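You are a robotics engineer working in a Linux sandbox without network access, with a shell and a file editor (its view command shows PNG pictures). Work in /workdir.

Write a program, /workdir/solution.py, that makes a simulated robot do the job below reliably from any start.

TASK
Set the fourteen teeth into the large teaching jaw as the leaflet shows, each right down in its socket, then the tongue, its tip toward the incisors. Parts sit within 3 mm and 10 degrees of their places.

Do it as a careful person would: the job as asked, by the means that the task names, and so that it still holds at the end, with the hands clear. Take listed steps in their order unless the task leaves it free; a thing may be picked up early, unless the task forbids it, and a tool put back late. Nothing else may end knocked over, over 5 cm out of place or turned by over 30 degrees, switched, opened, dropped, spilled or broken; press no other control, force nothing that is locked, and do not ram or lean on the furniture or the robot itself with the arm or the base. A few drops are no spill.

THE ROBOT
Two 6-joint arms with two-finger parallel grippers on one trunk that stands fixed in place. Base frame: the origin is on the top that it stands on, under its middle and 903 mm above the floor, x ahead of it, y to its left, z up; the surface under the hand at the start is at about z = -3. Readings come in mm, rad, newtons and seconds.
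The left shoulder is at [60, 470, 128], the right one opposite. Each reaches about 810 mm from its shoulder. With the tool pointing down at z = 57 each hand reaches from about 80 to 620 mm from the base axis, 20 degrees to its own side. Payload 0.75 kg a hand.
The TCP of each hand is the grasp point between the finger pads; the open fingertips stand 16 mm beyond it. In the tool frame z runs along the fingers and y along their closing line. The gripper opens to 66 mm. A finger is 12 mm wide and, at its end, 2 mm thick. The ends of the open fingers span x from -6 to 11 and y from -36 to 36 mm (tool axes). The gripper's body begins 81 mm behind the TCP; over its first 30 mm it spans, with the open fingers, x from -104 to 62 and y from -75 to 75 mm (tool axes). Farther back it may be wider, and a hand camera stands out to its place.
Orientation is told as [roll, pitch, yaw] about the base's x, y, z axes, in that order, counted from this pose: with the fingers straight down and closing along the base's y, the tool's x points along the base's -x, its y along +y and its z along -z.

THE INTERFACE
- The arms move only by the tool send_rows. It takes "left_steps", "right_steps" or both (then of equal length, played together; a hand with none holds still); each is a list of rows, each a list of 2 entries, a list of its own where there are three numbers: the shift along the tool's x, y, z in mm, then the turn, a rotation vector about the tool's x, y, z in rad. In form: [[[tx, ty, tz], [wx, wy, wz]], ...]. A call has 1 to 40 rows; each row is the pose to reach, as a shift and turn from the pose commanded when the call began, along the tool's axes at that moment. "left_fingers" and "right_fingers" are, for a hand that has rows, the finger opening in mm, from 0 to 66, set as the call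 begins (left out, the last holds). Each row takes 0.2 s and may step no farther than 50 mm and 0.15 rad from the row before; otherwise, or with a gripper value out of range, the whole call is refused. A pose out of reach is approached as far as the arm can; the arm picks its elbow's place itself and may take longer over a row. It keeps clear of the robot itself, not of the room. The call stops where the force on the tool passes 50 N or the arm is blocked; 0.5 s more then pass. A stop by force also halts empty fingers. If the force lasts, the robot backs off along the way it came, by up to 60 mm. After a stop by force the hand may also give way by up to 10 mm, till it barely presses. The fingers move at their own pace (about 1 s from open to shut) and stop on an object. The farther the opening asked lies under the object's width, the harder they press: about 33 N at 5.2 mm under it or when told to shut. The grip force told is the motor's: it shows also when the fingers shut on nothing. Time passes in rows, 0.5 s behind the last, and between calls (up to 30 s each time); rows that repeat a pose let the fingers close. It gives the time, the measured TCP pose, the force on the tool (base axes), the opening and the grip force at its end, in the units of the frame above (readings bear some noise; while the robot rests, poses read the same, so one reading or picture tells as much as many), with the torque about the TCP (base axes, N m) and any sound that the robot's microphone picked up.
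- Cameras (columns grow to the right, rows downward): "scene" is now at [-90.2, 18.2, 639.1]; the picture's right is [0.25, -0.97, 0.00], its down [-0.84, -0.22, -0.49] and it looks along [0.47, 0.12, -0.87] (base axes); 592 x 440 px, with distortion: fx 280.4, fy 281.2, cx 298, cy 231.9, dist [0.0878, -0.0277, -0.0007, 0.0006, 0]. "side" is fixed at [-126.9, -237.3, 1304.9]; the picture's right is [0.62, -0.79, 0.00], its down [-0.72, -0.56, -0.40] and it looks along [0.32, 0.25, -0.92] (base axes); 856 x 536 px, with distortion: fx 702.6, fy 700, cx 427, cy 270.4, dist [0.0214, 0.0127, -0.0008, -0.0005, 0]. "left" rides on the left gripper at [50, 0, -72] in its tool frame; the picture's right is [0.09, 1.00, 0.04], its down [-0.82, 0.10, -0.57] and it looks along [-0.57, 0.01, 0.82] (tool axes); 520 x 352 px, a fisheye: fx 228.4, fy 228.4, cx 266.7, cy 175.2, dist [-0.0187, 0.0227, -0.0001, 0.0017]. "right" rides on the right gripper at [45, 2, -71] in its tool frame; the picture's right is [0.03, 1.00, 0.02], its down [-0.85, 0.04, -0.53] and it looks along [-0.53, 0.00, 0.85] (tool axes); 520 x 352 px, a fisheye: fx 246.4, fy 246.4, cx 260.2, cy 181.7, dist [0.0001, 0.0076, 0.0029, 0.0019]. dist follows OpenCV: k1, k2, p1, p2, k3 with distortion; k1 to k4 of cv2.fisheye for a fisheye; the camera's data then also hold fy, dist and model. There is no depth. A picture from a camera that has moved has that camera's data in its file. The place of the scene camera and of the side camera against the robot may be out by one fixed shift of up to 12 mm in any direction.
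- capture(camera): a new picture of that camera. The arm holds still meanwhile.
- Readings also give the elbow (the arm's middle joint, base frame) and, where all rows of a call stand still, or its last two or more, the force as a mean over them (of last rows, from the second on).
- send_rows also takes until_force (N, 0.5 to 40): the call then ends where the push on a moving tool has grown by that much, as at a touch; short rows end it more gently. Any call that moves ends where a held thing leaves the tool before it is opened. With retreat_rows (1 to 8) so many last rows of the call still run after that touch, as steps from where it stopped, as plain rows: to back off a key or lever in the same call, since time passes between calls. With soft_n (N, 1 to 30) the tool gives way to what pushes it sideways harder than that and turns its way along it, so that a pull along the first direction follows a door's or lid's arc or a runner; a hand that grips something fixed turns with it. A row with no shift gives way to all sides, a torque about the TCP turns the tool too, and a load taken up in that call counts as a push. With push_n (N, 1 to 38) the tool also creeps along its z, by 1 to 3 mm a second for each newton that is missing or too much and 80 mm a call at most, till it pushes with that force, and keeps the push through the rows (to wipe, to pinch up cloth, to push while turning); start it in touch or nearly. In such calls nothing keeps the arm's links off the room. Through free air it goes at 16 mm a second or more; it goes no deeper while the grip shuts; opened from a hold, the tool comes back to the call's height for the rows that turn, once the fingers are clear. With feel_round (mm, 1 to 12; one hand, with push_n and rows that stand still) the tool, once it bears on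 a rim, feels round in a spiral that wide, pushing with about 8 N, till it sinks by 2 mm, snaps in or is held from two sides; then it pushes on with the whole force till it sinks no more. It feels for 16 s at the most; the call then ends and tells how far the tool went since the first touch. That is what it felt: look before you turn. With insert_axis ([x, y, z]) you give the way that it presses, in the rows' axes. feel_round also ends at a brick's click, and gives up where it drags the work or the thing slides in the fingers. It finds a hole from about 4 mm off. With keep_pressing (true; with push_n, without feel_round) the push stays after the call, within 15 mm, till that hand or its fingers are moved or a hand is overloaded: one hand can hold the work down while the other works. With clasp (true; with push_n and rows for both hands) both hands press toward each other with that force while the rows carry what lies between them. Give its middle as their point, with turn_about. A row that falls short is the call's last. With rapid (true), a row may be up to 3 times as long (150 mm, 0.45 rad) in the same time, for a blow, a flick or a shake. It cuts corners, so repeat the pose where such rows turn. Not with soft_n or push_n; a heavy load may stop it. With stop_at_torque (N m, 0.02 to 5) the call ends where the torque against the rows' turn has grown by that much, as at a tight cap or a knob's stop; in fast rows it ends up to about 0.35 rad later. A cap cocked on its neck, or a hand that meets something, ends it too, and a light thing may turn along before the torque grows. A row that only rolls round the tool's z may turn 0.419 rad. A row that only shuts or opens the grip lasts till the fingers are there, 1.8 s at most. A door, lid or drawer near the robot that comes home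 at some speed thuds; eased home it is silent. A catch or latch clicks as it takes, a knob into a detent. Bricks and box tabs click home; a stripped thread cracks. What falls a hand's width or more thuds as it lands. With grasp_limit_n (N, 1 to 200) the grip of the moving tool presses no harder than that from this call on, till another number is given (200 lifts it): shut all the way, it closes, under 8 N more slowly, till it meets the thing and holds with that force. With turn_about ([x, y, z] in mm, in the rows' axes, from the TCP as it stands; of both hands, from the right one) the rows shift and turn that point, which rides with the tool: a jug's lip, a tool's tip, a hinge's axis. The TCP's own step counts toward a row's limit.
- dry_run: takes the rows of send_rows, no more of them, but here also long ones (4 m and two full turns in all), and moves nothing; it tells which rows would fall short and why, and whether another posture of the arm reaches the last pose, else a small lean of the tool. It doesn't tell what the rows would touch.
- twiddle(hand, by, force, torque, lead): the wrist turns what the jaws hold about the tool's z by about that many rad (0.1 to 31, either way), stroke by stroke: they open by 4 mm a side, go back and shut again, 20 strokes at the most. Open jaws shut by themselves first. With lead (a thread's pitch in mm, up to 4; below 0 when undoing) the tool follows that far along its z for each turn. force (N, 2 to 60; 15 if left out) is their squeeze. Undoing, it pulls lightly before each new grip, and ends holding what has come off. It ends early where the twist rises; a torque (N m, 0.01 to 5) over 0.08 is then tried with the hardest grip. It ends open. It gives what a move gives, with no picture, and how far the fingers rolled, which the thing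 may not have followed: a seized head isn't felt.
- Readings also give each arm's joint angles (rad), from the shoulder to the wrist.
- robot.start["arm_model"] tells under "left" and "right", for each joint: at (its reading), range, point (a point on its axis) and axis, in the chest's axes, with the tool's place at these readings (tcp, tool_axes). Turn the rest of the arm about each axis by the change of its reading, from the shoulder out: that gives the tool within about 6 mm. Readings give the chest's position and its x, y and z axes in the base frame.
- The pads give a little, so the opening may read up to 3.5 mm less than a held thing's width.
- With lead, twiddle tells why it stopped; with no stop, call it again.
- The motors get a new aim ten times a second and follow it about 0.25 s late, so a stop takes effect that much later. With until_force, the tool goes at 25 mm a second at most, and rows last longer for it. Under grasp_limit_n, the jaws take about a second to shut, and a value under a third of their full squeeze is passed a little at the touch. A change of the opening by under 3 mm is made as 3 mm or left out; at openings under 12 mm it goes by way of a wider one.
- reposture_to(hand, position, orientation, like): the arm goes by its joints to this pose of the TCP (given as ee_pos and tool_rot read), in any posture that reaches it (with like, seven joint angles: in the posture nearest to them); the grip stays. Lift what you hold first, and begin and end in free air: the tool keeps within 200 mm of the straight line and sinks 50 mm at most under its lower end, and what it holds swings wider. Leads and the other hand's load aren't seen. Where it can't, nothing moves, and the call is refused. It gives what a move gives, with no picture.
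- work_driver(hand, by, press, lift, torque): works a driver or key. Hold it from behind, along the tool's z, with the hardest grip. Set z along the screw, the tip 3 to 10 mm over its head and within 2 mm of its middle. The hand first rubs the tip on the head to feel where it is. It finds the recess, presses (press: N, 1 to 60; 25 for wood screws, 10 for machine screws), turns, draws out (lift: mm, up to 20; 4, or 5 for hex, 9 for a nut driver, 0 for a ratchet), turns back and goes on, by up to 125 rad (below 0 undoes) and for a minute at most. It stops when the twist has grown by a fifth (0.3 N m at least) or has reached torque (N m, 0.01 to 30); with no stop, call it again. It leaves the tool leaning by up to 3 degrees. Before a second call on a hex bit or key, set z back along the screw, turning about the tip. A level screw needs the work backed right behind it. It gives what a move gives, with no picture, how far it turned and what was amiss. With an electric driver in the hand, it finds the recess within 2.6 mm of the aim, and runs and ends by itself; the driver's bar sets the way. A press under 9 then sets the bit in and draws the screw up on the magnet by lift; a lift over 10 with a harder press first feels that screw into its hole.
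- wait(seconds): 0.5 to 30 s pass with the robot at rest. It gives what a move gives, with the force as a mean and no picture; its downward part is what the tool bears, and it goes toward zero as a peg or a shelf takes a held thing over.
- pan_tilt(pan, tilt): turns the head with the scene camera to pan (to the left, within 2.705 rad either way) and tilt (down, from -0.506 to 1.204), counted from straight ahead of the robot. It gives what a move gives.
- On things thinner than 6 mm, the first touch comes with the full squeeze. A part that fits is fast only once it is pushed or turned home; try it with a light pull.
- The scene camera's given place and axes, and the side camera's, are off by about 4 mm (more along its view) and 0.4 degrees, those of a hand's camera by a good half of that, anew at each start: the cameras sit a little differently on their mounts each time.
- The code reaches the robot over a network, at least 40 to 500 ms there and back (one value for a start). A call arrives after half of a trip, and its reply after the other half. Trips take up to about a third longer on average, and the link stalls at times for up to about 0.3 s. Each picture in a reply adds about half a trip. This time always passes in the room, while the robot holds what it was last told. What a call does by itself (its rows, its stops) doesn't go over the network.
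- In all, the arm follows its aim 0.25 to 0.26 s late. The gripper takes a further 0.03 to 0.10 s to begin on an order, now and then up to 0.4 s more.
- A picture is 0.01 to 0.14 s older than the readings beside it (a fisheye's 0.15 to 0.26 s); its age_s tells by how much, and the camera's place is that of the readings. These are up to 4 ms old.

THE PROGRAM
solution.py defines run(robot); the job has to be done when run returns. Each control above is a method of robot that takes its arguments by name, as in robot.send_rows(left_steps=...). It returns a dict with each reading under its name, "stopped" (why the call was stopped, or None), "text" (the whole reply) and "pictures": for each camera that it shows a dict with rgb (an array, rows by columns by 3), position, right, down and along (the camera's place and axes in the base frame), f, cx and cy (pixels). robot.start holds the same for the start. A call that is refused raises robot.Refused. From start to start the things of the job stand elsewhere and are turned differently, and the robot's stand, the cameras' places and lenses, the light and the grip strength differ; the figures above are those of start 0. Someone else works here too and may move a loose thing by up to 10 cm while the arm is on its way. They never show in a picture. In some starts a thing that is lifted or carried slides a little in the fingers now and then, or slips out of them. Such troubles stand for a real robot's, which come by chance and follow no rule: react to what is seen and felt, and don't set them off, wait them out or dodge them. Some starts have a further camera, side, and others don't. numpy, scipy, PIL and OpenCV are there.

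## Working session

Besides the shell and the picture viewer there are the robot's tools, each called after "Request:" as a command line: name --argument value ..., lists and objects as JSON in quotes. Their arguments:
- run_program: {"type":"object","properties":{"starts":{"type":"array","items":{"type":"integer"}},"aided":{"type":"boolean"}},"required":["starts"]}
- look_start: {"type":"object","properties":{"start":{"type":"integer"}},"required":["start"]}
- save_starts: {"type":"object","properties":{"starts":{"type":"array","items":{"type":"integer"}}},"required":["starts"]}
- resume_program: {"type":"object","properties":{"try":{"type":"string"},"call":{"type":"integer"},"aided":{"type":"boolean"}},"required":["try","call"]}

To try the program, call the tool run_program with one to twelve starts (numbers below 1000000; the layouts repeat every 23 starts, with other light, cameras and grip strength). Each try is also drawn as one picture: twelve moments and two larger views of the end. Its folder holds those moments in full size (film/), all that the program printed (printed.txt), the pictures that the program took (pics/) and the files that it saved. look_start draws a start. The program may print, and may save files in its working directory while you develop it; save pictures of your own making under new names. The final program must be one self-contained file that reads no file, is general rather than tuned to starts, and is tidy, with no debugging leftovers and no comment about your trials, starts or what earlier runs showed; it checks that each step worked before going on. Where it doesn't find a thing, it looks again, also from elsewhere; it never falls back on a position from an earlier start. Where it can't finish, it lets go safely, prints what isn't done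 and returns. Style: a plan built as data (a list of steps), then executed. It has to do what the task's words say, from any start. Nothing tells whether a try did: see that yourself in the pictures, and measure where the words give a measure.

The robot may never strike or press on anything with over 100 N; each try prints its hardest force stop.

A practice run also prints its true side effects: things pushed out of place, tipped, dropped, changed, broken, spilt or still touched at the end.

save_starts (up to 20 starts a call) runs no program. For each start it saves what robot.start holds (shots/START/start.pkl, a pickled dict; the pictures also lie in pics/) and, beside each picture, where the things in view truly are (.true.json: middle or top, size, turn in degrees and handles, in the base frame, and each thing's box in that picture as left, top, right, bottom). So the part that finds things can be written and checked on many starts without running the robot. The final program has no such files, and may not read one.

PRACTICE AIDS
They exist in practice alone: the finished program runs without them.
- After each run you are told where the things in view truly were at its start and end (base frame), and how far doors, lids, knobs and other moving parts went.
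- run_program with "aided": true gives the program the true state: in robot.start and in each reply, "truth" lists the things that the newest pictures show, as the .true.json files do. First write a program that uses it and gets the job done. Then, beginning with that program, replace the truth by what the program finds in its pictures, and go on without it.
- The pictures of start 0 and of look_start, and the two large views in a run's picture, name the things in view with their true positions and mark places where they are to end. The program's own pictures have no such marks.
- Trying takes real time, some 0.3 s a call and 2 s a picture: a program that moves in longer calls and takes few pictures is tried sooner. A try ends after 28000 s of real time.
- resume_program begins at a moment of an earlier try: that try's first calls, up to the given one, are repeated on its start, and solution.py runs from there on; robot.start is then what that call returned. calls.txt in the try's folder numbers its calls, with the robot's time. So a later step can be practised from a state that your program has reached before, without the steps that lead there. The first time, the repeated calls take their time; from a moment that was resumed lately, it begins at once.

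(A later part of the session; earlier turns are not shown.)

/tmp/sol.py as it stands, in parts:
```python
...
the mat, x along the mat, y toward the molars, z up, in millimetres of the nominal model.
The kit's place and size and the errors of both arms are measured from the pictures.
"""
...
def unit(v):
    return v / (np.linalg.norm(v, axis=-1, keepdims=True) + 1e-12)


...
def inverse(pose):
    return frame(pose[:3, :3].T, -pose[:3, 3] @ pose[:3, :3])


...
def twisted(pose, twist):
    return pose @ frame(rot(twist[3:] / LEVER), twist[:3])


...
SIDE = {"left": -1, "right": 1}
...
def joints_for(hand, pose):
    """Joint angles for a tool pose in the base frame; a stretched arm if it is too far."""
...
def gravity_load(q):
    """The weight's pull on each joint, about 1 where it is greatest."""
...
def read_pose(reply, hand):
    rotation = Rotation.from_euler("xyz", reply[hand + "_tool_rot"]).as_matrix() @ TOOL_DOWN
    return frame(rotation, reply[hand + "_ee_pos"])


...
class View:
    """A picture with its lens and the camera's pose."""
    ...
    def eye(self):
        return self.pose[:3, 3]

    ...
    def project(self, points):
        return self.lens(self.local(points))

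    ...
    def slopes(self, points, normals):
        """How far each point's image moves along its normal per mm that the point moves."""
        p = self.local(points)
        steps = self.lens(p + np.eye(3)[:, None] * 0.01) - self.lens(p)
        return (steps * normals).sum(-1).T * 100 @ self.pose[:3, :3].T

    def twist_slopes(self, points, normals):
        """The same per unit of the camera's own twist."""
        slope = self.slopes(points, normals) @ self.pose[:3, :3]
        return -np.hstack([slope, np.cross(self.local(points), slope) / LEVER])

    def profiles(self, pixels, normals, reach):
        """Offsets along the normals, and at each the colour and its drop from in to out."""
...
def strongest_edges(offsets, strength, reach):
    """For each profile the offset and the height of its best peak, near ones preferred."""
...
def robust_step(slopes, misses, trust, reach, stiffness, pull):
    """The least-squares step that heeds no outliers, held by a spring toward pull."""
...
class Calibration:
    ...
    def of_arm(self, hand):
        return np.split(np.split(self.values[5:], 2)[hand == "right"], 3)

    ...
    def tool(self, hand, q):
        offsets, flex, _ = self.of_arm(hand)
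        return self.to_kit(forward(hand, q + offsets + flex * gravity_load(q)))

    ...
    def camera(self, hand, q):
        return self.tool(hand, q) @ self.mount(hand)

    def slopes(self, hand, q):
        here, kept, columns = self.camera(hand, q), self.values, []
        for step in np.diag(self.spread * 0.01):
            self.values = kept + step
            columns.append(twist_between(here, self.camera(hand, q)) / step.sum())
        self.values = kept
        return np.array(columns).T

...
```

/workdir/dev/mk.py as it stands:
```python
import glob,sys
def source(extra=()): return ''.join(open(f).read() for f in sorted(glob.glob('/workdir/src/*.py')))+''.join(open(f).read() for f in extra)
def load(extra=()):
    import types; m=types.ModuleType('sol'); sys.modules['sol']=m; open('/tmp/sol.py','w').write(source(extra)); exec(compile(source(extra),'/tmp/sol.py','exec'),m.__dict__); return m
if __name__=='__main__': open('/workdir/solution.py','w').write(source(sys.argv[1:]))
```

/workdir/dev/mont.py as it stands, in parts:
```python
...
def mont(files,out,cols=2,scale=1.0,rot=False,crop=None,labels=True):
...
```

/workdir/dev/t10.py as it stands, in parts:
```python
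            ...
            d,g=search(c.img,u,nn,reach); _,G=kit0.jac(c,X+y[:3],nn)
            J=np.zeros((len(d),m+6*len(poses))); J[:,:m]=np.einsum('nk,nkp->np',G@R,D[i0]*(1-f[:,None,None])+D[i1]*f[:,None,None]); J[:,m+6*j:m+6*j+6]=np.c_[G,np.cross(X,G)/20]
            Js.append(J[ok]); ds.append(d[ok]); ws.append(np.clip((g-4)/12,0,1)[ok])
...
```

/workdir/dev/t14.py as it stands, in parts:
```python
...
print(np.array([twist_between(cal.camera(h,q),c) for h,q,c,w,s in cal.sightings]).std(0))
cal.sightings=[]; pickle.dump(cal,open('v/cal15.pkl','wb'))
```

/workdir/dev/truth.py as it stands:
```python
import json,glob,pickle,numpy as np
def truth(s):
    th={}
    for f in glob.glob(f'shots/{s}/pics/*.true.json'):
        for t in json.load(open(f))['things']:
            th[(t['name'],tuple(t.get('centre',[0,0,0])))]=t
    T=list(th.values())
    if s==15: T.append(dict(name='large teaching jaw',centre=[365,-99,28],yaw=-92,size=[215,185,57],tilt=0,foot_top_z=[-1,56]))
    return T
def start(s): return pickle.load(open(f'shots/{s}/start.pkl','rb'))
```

```bash
cd /workdir; cat > dev/t15.py <<'E'
import sys,time; sys.path.insert(0,'dev')
import mk; mk.load(); from sol import *
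from truth import *; from mont import mont
np.set_printoptions(precision=2,suppress=True,linewidth=200)
cal=pickle.load(open('v/cal15.pkl','rb'))
L=[e for e in pickle.load(open('runs/008_start15/log.pkl','rb')) if e['kind']=='cap'][:16]
V=[]
for e in L:
    h=e['cam']; v=View(e['r']['pictures'][h]); v.pose=twisted(cal.mounts[h],cal.of_arm(h)[2]); v.w=e['last'][h+'_width']; v.g=h; V.append(v)
print([v.w for v in V])
import glob
for d in glob.glob('shots/*'):
    st=pickle.load(open(d+'/start.pkl','rb'))
    for h in SIDE:
        v=View(st['pictures'][h]); v.pose=inverse(read_pose(st,h))@v.pose; v.w=st[h+'_width']; v.g=d+h; V.append(v)
# params: tip z, tip xmin,xmax,yin,yout ; at z=-40: xmin,xmax,yin,yout
x0=np.array([16,-4,6,0,1.5,-22,20,3.5,19.]); pri=np.array([1,.01,.01,.01,.01,.01,.01,.01,.01])
def corners(x,w,s):
    def sec(z,a,b,i,o): return np.array([[a,s*(w/2+i),z],[b,s*(w/2+i),z],[b,s*(w/2+o),z],[a,s*(w/2+o),z]])
    return sec(x[0],*x[1:5]),sec(-40,*x[5:9])
def pts(x,w):
    P=[];T=[];C=[]
    for s in(1,-1):
        t,b=corners(x,w,s); c=(t.mean(0)*.7+b.mean(0)*.3)
        for A,B,f in ((t[0],b[0],np.linspace(.03,.9,30)),(t[2],b[2],np.linspace(.03,.6,25)),(t[0],t[1],np.linspace(.25,.75,4))):
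            for g in f: P.append(A+(B-A)*g); T.append(unit(B-A)); C.append(c if B is not t[1] and len(f)>4 else t.mean(0)*.9+b.mean(0)*.1)
    return np.array(P),np.array(T),np.array(C)
x=x0.copy(); G={v.g:np.zeros(6) for v in V}; keys=list(G); base={id(v):v.pose for v in V}
for it,reach in enumerate([10,8,8,6,5,4,3,3,2,2,2]):
    Js=[];ds=[];ws=[]
    for v in V:
        v.pose=twisted(base[id(v)],G[v.g]); P,T,C=pts(x,v.w); u=v.project(P); n=unit(v.project(P+T*.3)-u)[:,::-1]*[1,-1]; n*=np.sign(((u-v.project(C))*n).sum(1))[:,None]
        o,col,dr=v.profiles(u,n,reach); d,g=strongest_edges(o,-dr.mean(-1),reach); D=np.stack([(pts(x+np.eye(9)[k]*1e-3,v.w)[0]-P)*1e3 for k in range(9)],-1)
        J=np.zeros((len(d),9+6*len(keys))); J[:,:9]=np.einsum('nk,nkp->np',v.slopes(P,n),D); k=9+6*keys.index(v.g); J[:,k:k+6]=v.twist_slopes(P,n)
        if v.w>15: Js.append(J); ds.append(d); ws.append(np.clip((g-3)/10,0,1))
    pw=np.r_[pri,np.concatenate([[.25]*6 if k in SIDE else [.04]*3+[.1]*3 for k in keys])]
    st,_,r=robust_step(np.vstack(Js),np.concatenate(ds),np.concatenate(ws),reach,np.diag(pw),np.r_[x0-x,-np.ravel([G[k] for k in keys])])
    x=x+st[:9]
    for k,y in zip(keys,st[9:].reshape(-1,6)): G[k]=G[k]+y
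    print(x,np.median(abs(r)))
print(G['left'],G['right']); g=np.array([G[k] for k in keys[2:]]); print(g.mean(0),g.std(0))
ims=[]
for v in V[0:7:2]+V[8:13:4]+V[20:26]:
    im=v.rgb[...,::-1].copy()
    for q in v.project(pts(x,v.w)[0]): cv2.circle(im,tuple(np.round(q*16).astype(int)),12,(0,255,255),-1,cv2.LINE_AA,4)
    ims.append(im)
mont(ims,'v/a.png',3)
E
python3 dev/t15.py
```

```text
[65.9, 50.0, 40.0, 30.0, 20.0, 9.9, 0.0, 65.9, 65.9, 50.0, 40.0, 30.0, 20.0, 9.9, 0.0, 65.9]
[ 15.73  -1.13   8.01   0.01   3.01 -22.04  19.69   5.41  23.86] 0.23423306968883878
[ 15.8   -1.32   8.24   0.04   2.57 -21.21  20.02   5.31  24.5 ] 0.15124439873716422
[ 15.73  -1.26   8.38  -0.04   2.34 -21.39  19.73   5.44  25.93] 0.1350476572142318
[ 15.68  -1.29   8.38  -0.05   2.3  -21.25  19.82   5.41  25.7 ] 0.11066464182652241
[ 15.62  -1.27   8.44  -0.07   2.22 -21.3   19.82   5.44  25.71] 0.10085924979197125
[ 15.59  -1.25   8.48  -0.08   2.13 -21.33  19.79   5.46  25.73] 0.09281379538875736
[ 15.55  -1.23   8.53  -0.1    2.03 -21.38  19.75   5.48  25.84] 0.08820522070625746
[ 15.54  -1.22   8.54  -0.11   2.   -21.4   19.75   5.49  25.85] 0.08695670334998351
[ 15.54  -1.22   8.56  -0.11   1.94 -21.42  19.73   5.5   25.89] 0.08479755437032041
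[ 15.55  -1.21   8.58  -0.11   1.91 -21.44  19.73   5.51  25.93] 0.08459402172361608
[ 15.56  -1.21   8.58  -0.11   1.91 -21.45  19.74   5.52  25.91] 0.0835958316334259
[-0.52 -0.59  1.64  0.75  0.92  0.08] [-0.21 -0.18  0.79  0.46 -0.02 -0.13]
[-0.03 -0.06 -0.15 -0.1   0.16  0.18] [1.55 1.45 2.96 0.43 0.91 0.5 ]
```

View /workdir/v/a.png

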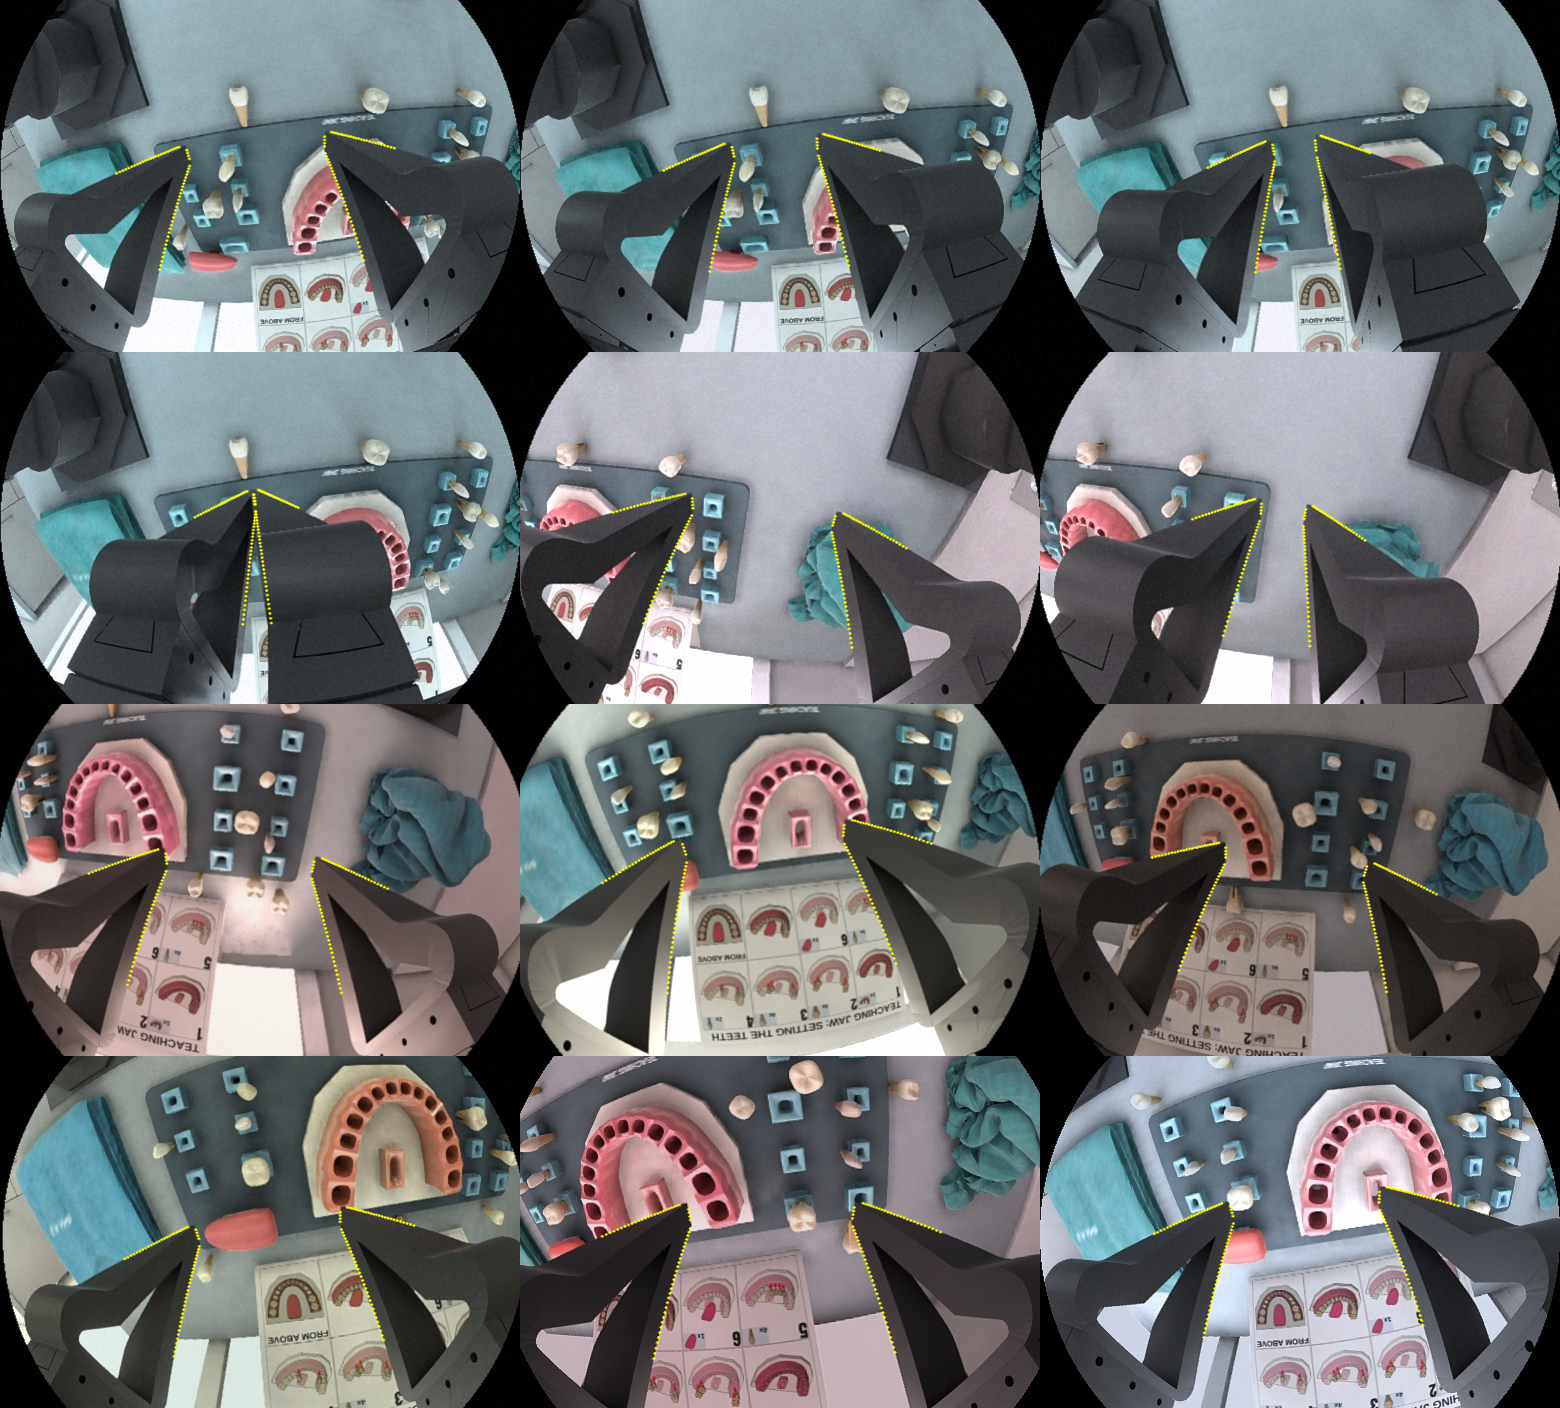

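```bash
cd /workdir; cat > dev/t16.py <<'E'
import sys,time; sys.path.insert(0,'dev')
import mk; mk.load(); from sol import *
from truth import *; from mont import mont
cal=pickle.load(open('v/cal15.pkl','rb'))
L=[e for e in pickle.load(open('runs/008_start15/log.pkl','rb')) if e['kind']=='cap']
ims=[]
for k in (18,19,23,27,28,41):
    e=L[k]; v=View(e['r']['pictures']['left']); v.pose=cal.camera('left',joints_for('left',read_pose(e['last'],'left'))); T=cal.tool('right',joints_for('right',read_pose(e['last'],'right')))
    p=T[:3,3]; R=T[:3,:3]; z=R[:,2]; w=v.eye-p; w=unit(w-z*(w@z)); u=np.cross(z,w)
    a,b=np.meshgrid(np.arange(30,-170,-.4),np.arange(-120,120,.4))
    im=cv2.remap(v.rgb,v.project(p+(a[...,None]*z+b[...,None]*u)/cal.scale).astype(np.float32),None,cv2.INTER_CUBIC)[...,::-1]
    im=(255*(im/255.)**.5).astype(np.uint8).copy()
    for t in range(0,600,50): cv2.line(im,(t+25,0),(t+25,599),(0,200,200),1); cv2.line(im,(0,t),(519,t),(0,200,200),1)
    cv2.putText(im,str((R.T@u).round(2)),(3,14),0,.5,(0,0,255),1); ims.append(im)
mont(ims,'v/a.png',3)
import glob; print(glob.glob('runs/008_start15/film/*'))
E
python3 dev/t16.py
```

```text
['runs/008_start15/film/04_50s.png', 'runs/008_start15/film/11_160s.png', 'runs/008_start15/film/06_81s.png', 'runs/008_start15/film/03_38s.png', 'runs/008_start15/film/09_126s.png', 'runs/008_start15/film/05_64s.png', 'runs/008_start15/film/00_0s.png', 'runs/008_start15/film/10_144s.png', 'runs/008_start15/film/02_23s.png', 'runs/008_start15/film/01_12s.png', 'runs/008_start15/film/07_92s.png', 'runs/008_start15/film/08_104s.png']
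```

View /workdir/v/a.png

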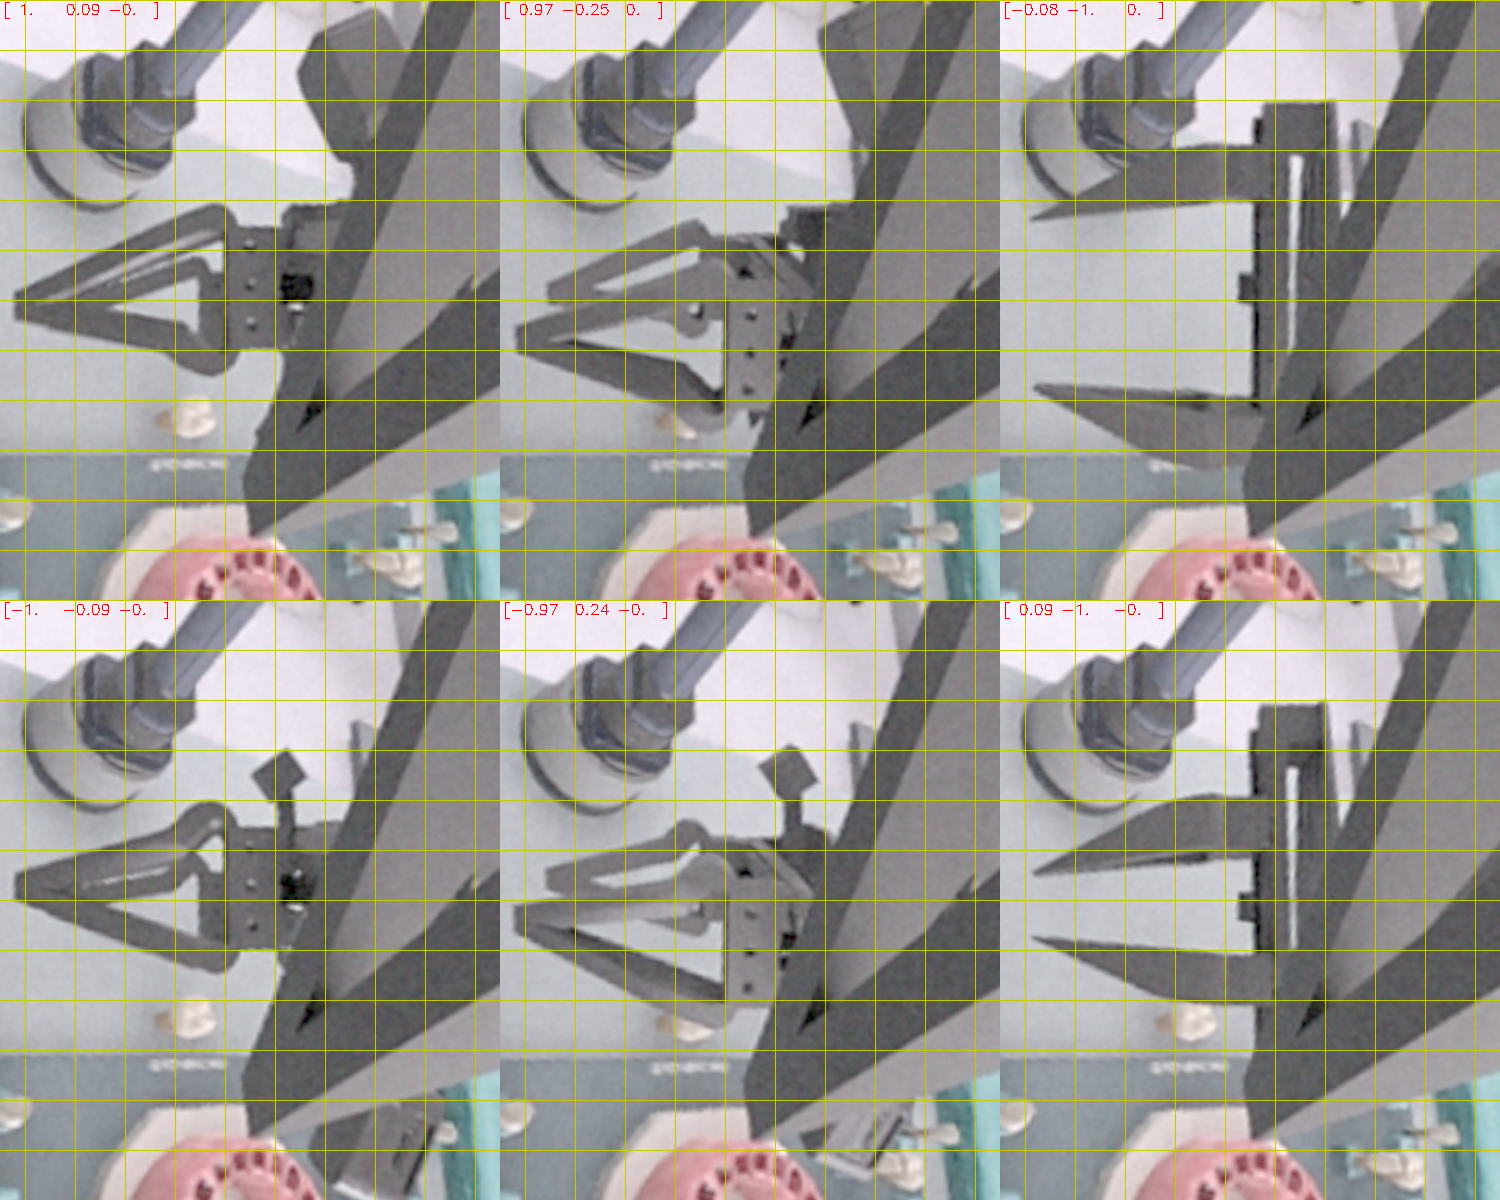

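View /workdir/runs/008_start15/film.png

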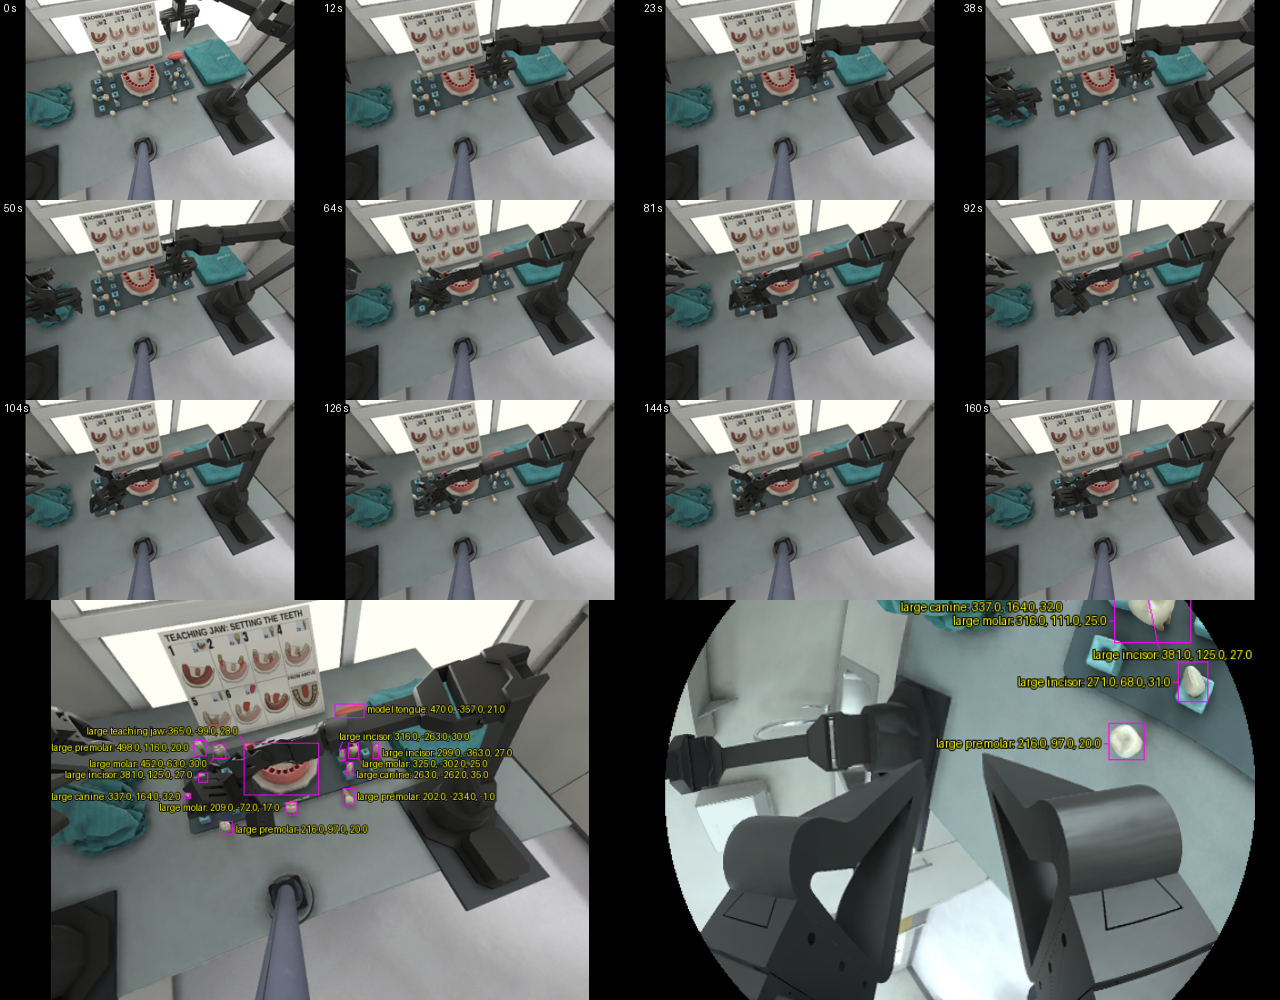

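```bash
cd /workdir; cat >> dev/t12.py <<'E'
import mk; S=mk.load()
print()
for j in range(6):
    d=[x for x in D if abs(x[4][j])>.015]
    g=np.array([S.gravity_load(x[3])[j] for x in d]); s=np.sign([x[4][j] for x in d]); e=np.array([(x[3]-x[2])[j]*1000 for x in d])
    for A in (np.c_[g,s*0+1,s,s*abs(g)],np.c_[g,s,s*abs(g)]):
        w=np.ones(len(e))
        for it in range(5):
            c=np.linalg.solve(A.T@(A*w[:,None])+np.eye(A.shape[1])*.01,A.T@(w*e)); r=e-A@c; w=1/(1+(r/4)**2)
        print(j,len(e),c,'rms',r.std().round(2),'med',np.median(abs(r)).round(2),g.min().round(2),g.max().round(2))
E
python3 dev/t12.py 005_start15 006_start15 008_start15 | tail -12
```

```text
0 181 [ 0.   -0.03 -3.8   0.  ] rms 2.36 med 1.46 0.0 0.0
0 181 [ 0.  -3.8  0. ] rms 2.36 med 1.46 0.0 0.0
1 177 [ 36.2  -10.04   2.02 -18.38] rms 4.16 med 1.49 0.36 0.93
1 177 [ 21.92   5.   -22.  ] rms 4.49 med 1.84 0.36 0.93
2 190 [12.17 -2.19 -8.38  0.09] rms 4.27 med 2.44 0.84 1.1
2 190 [ 9.84 -8.15 -0.13] rms 4.27 med 2.39 0.84 1.1
3 146 [ 8.12 -0.06 -1.83 -3.57] rms 3.37 med 1.89 -0.38 0.31
3 146 [ 8.27 -1.83 -3.5 ] rms 3.36 med 1.89 -0.38 0.31
4 191 [ 9.47  1.14 -1.46 -2.75] rms 3.38 med 2.38 -0.46 0.55
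4 191 [ 6.78 -1.29 -5.95] rms 3.4 med 2.57 -0.46 0.55
5 216 [ 0.    0.16 -5.55  0.  ] rms 4.73 med 2.36 0.0 0.0
5 216 [ 0.   -5.54  0.  ] rms 4.73 med 2.33 0.0 0.0
```

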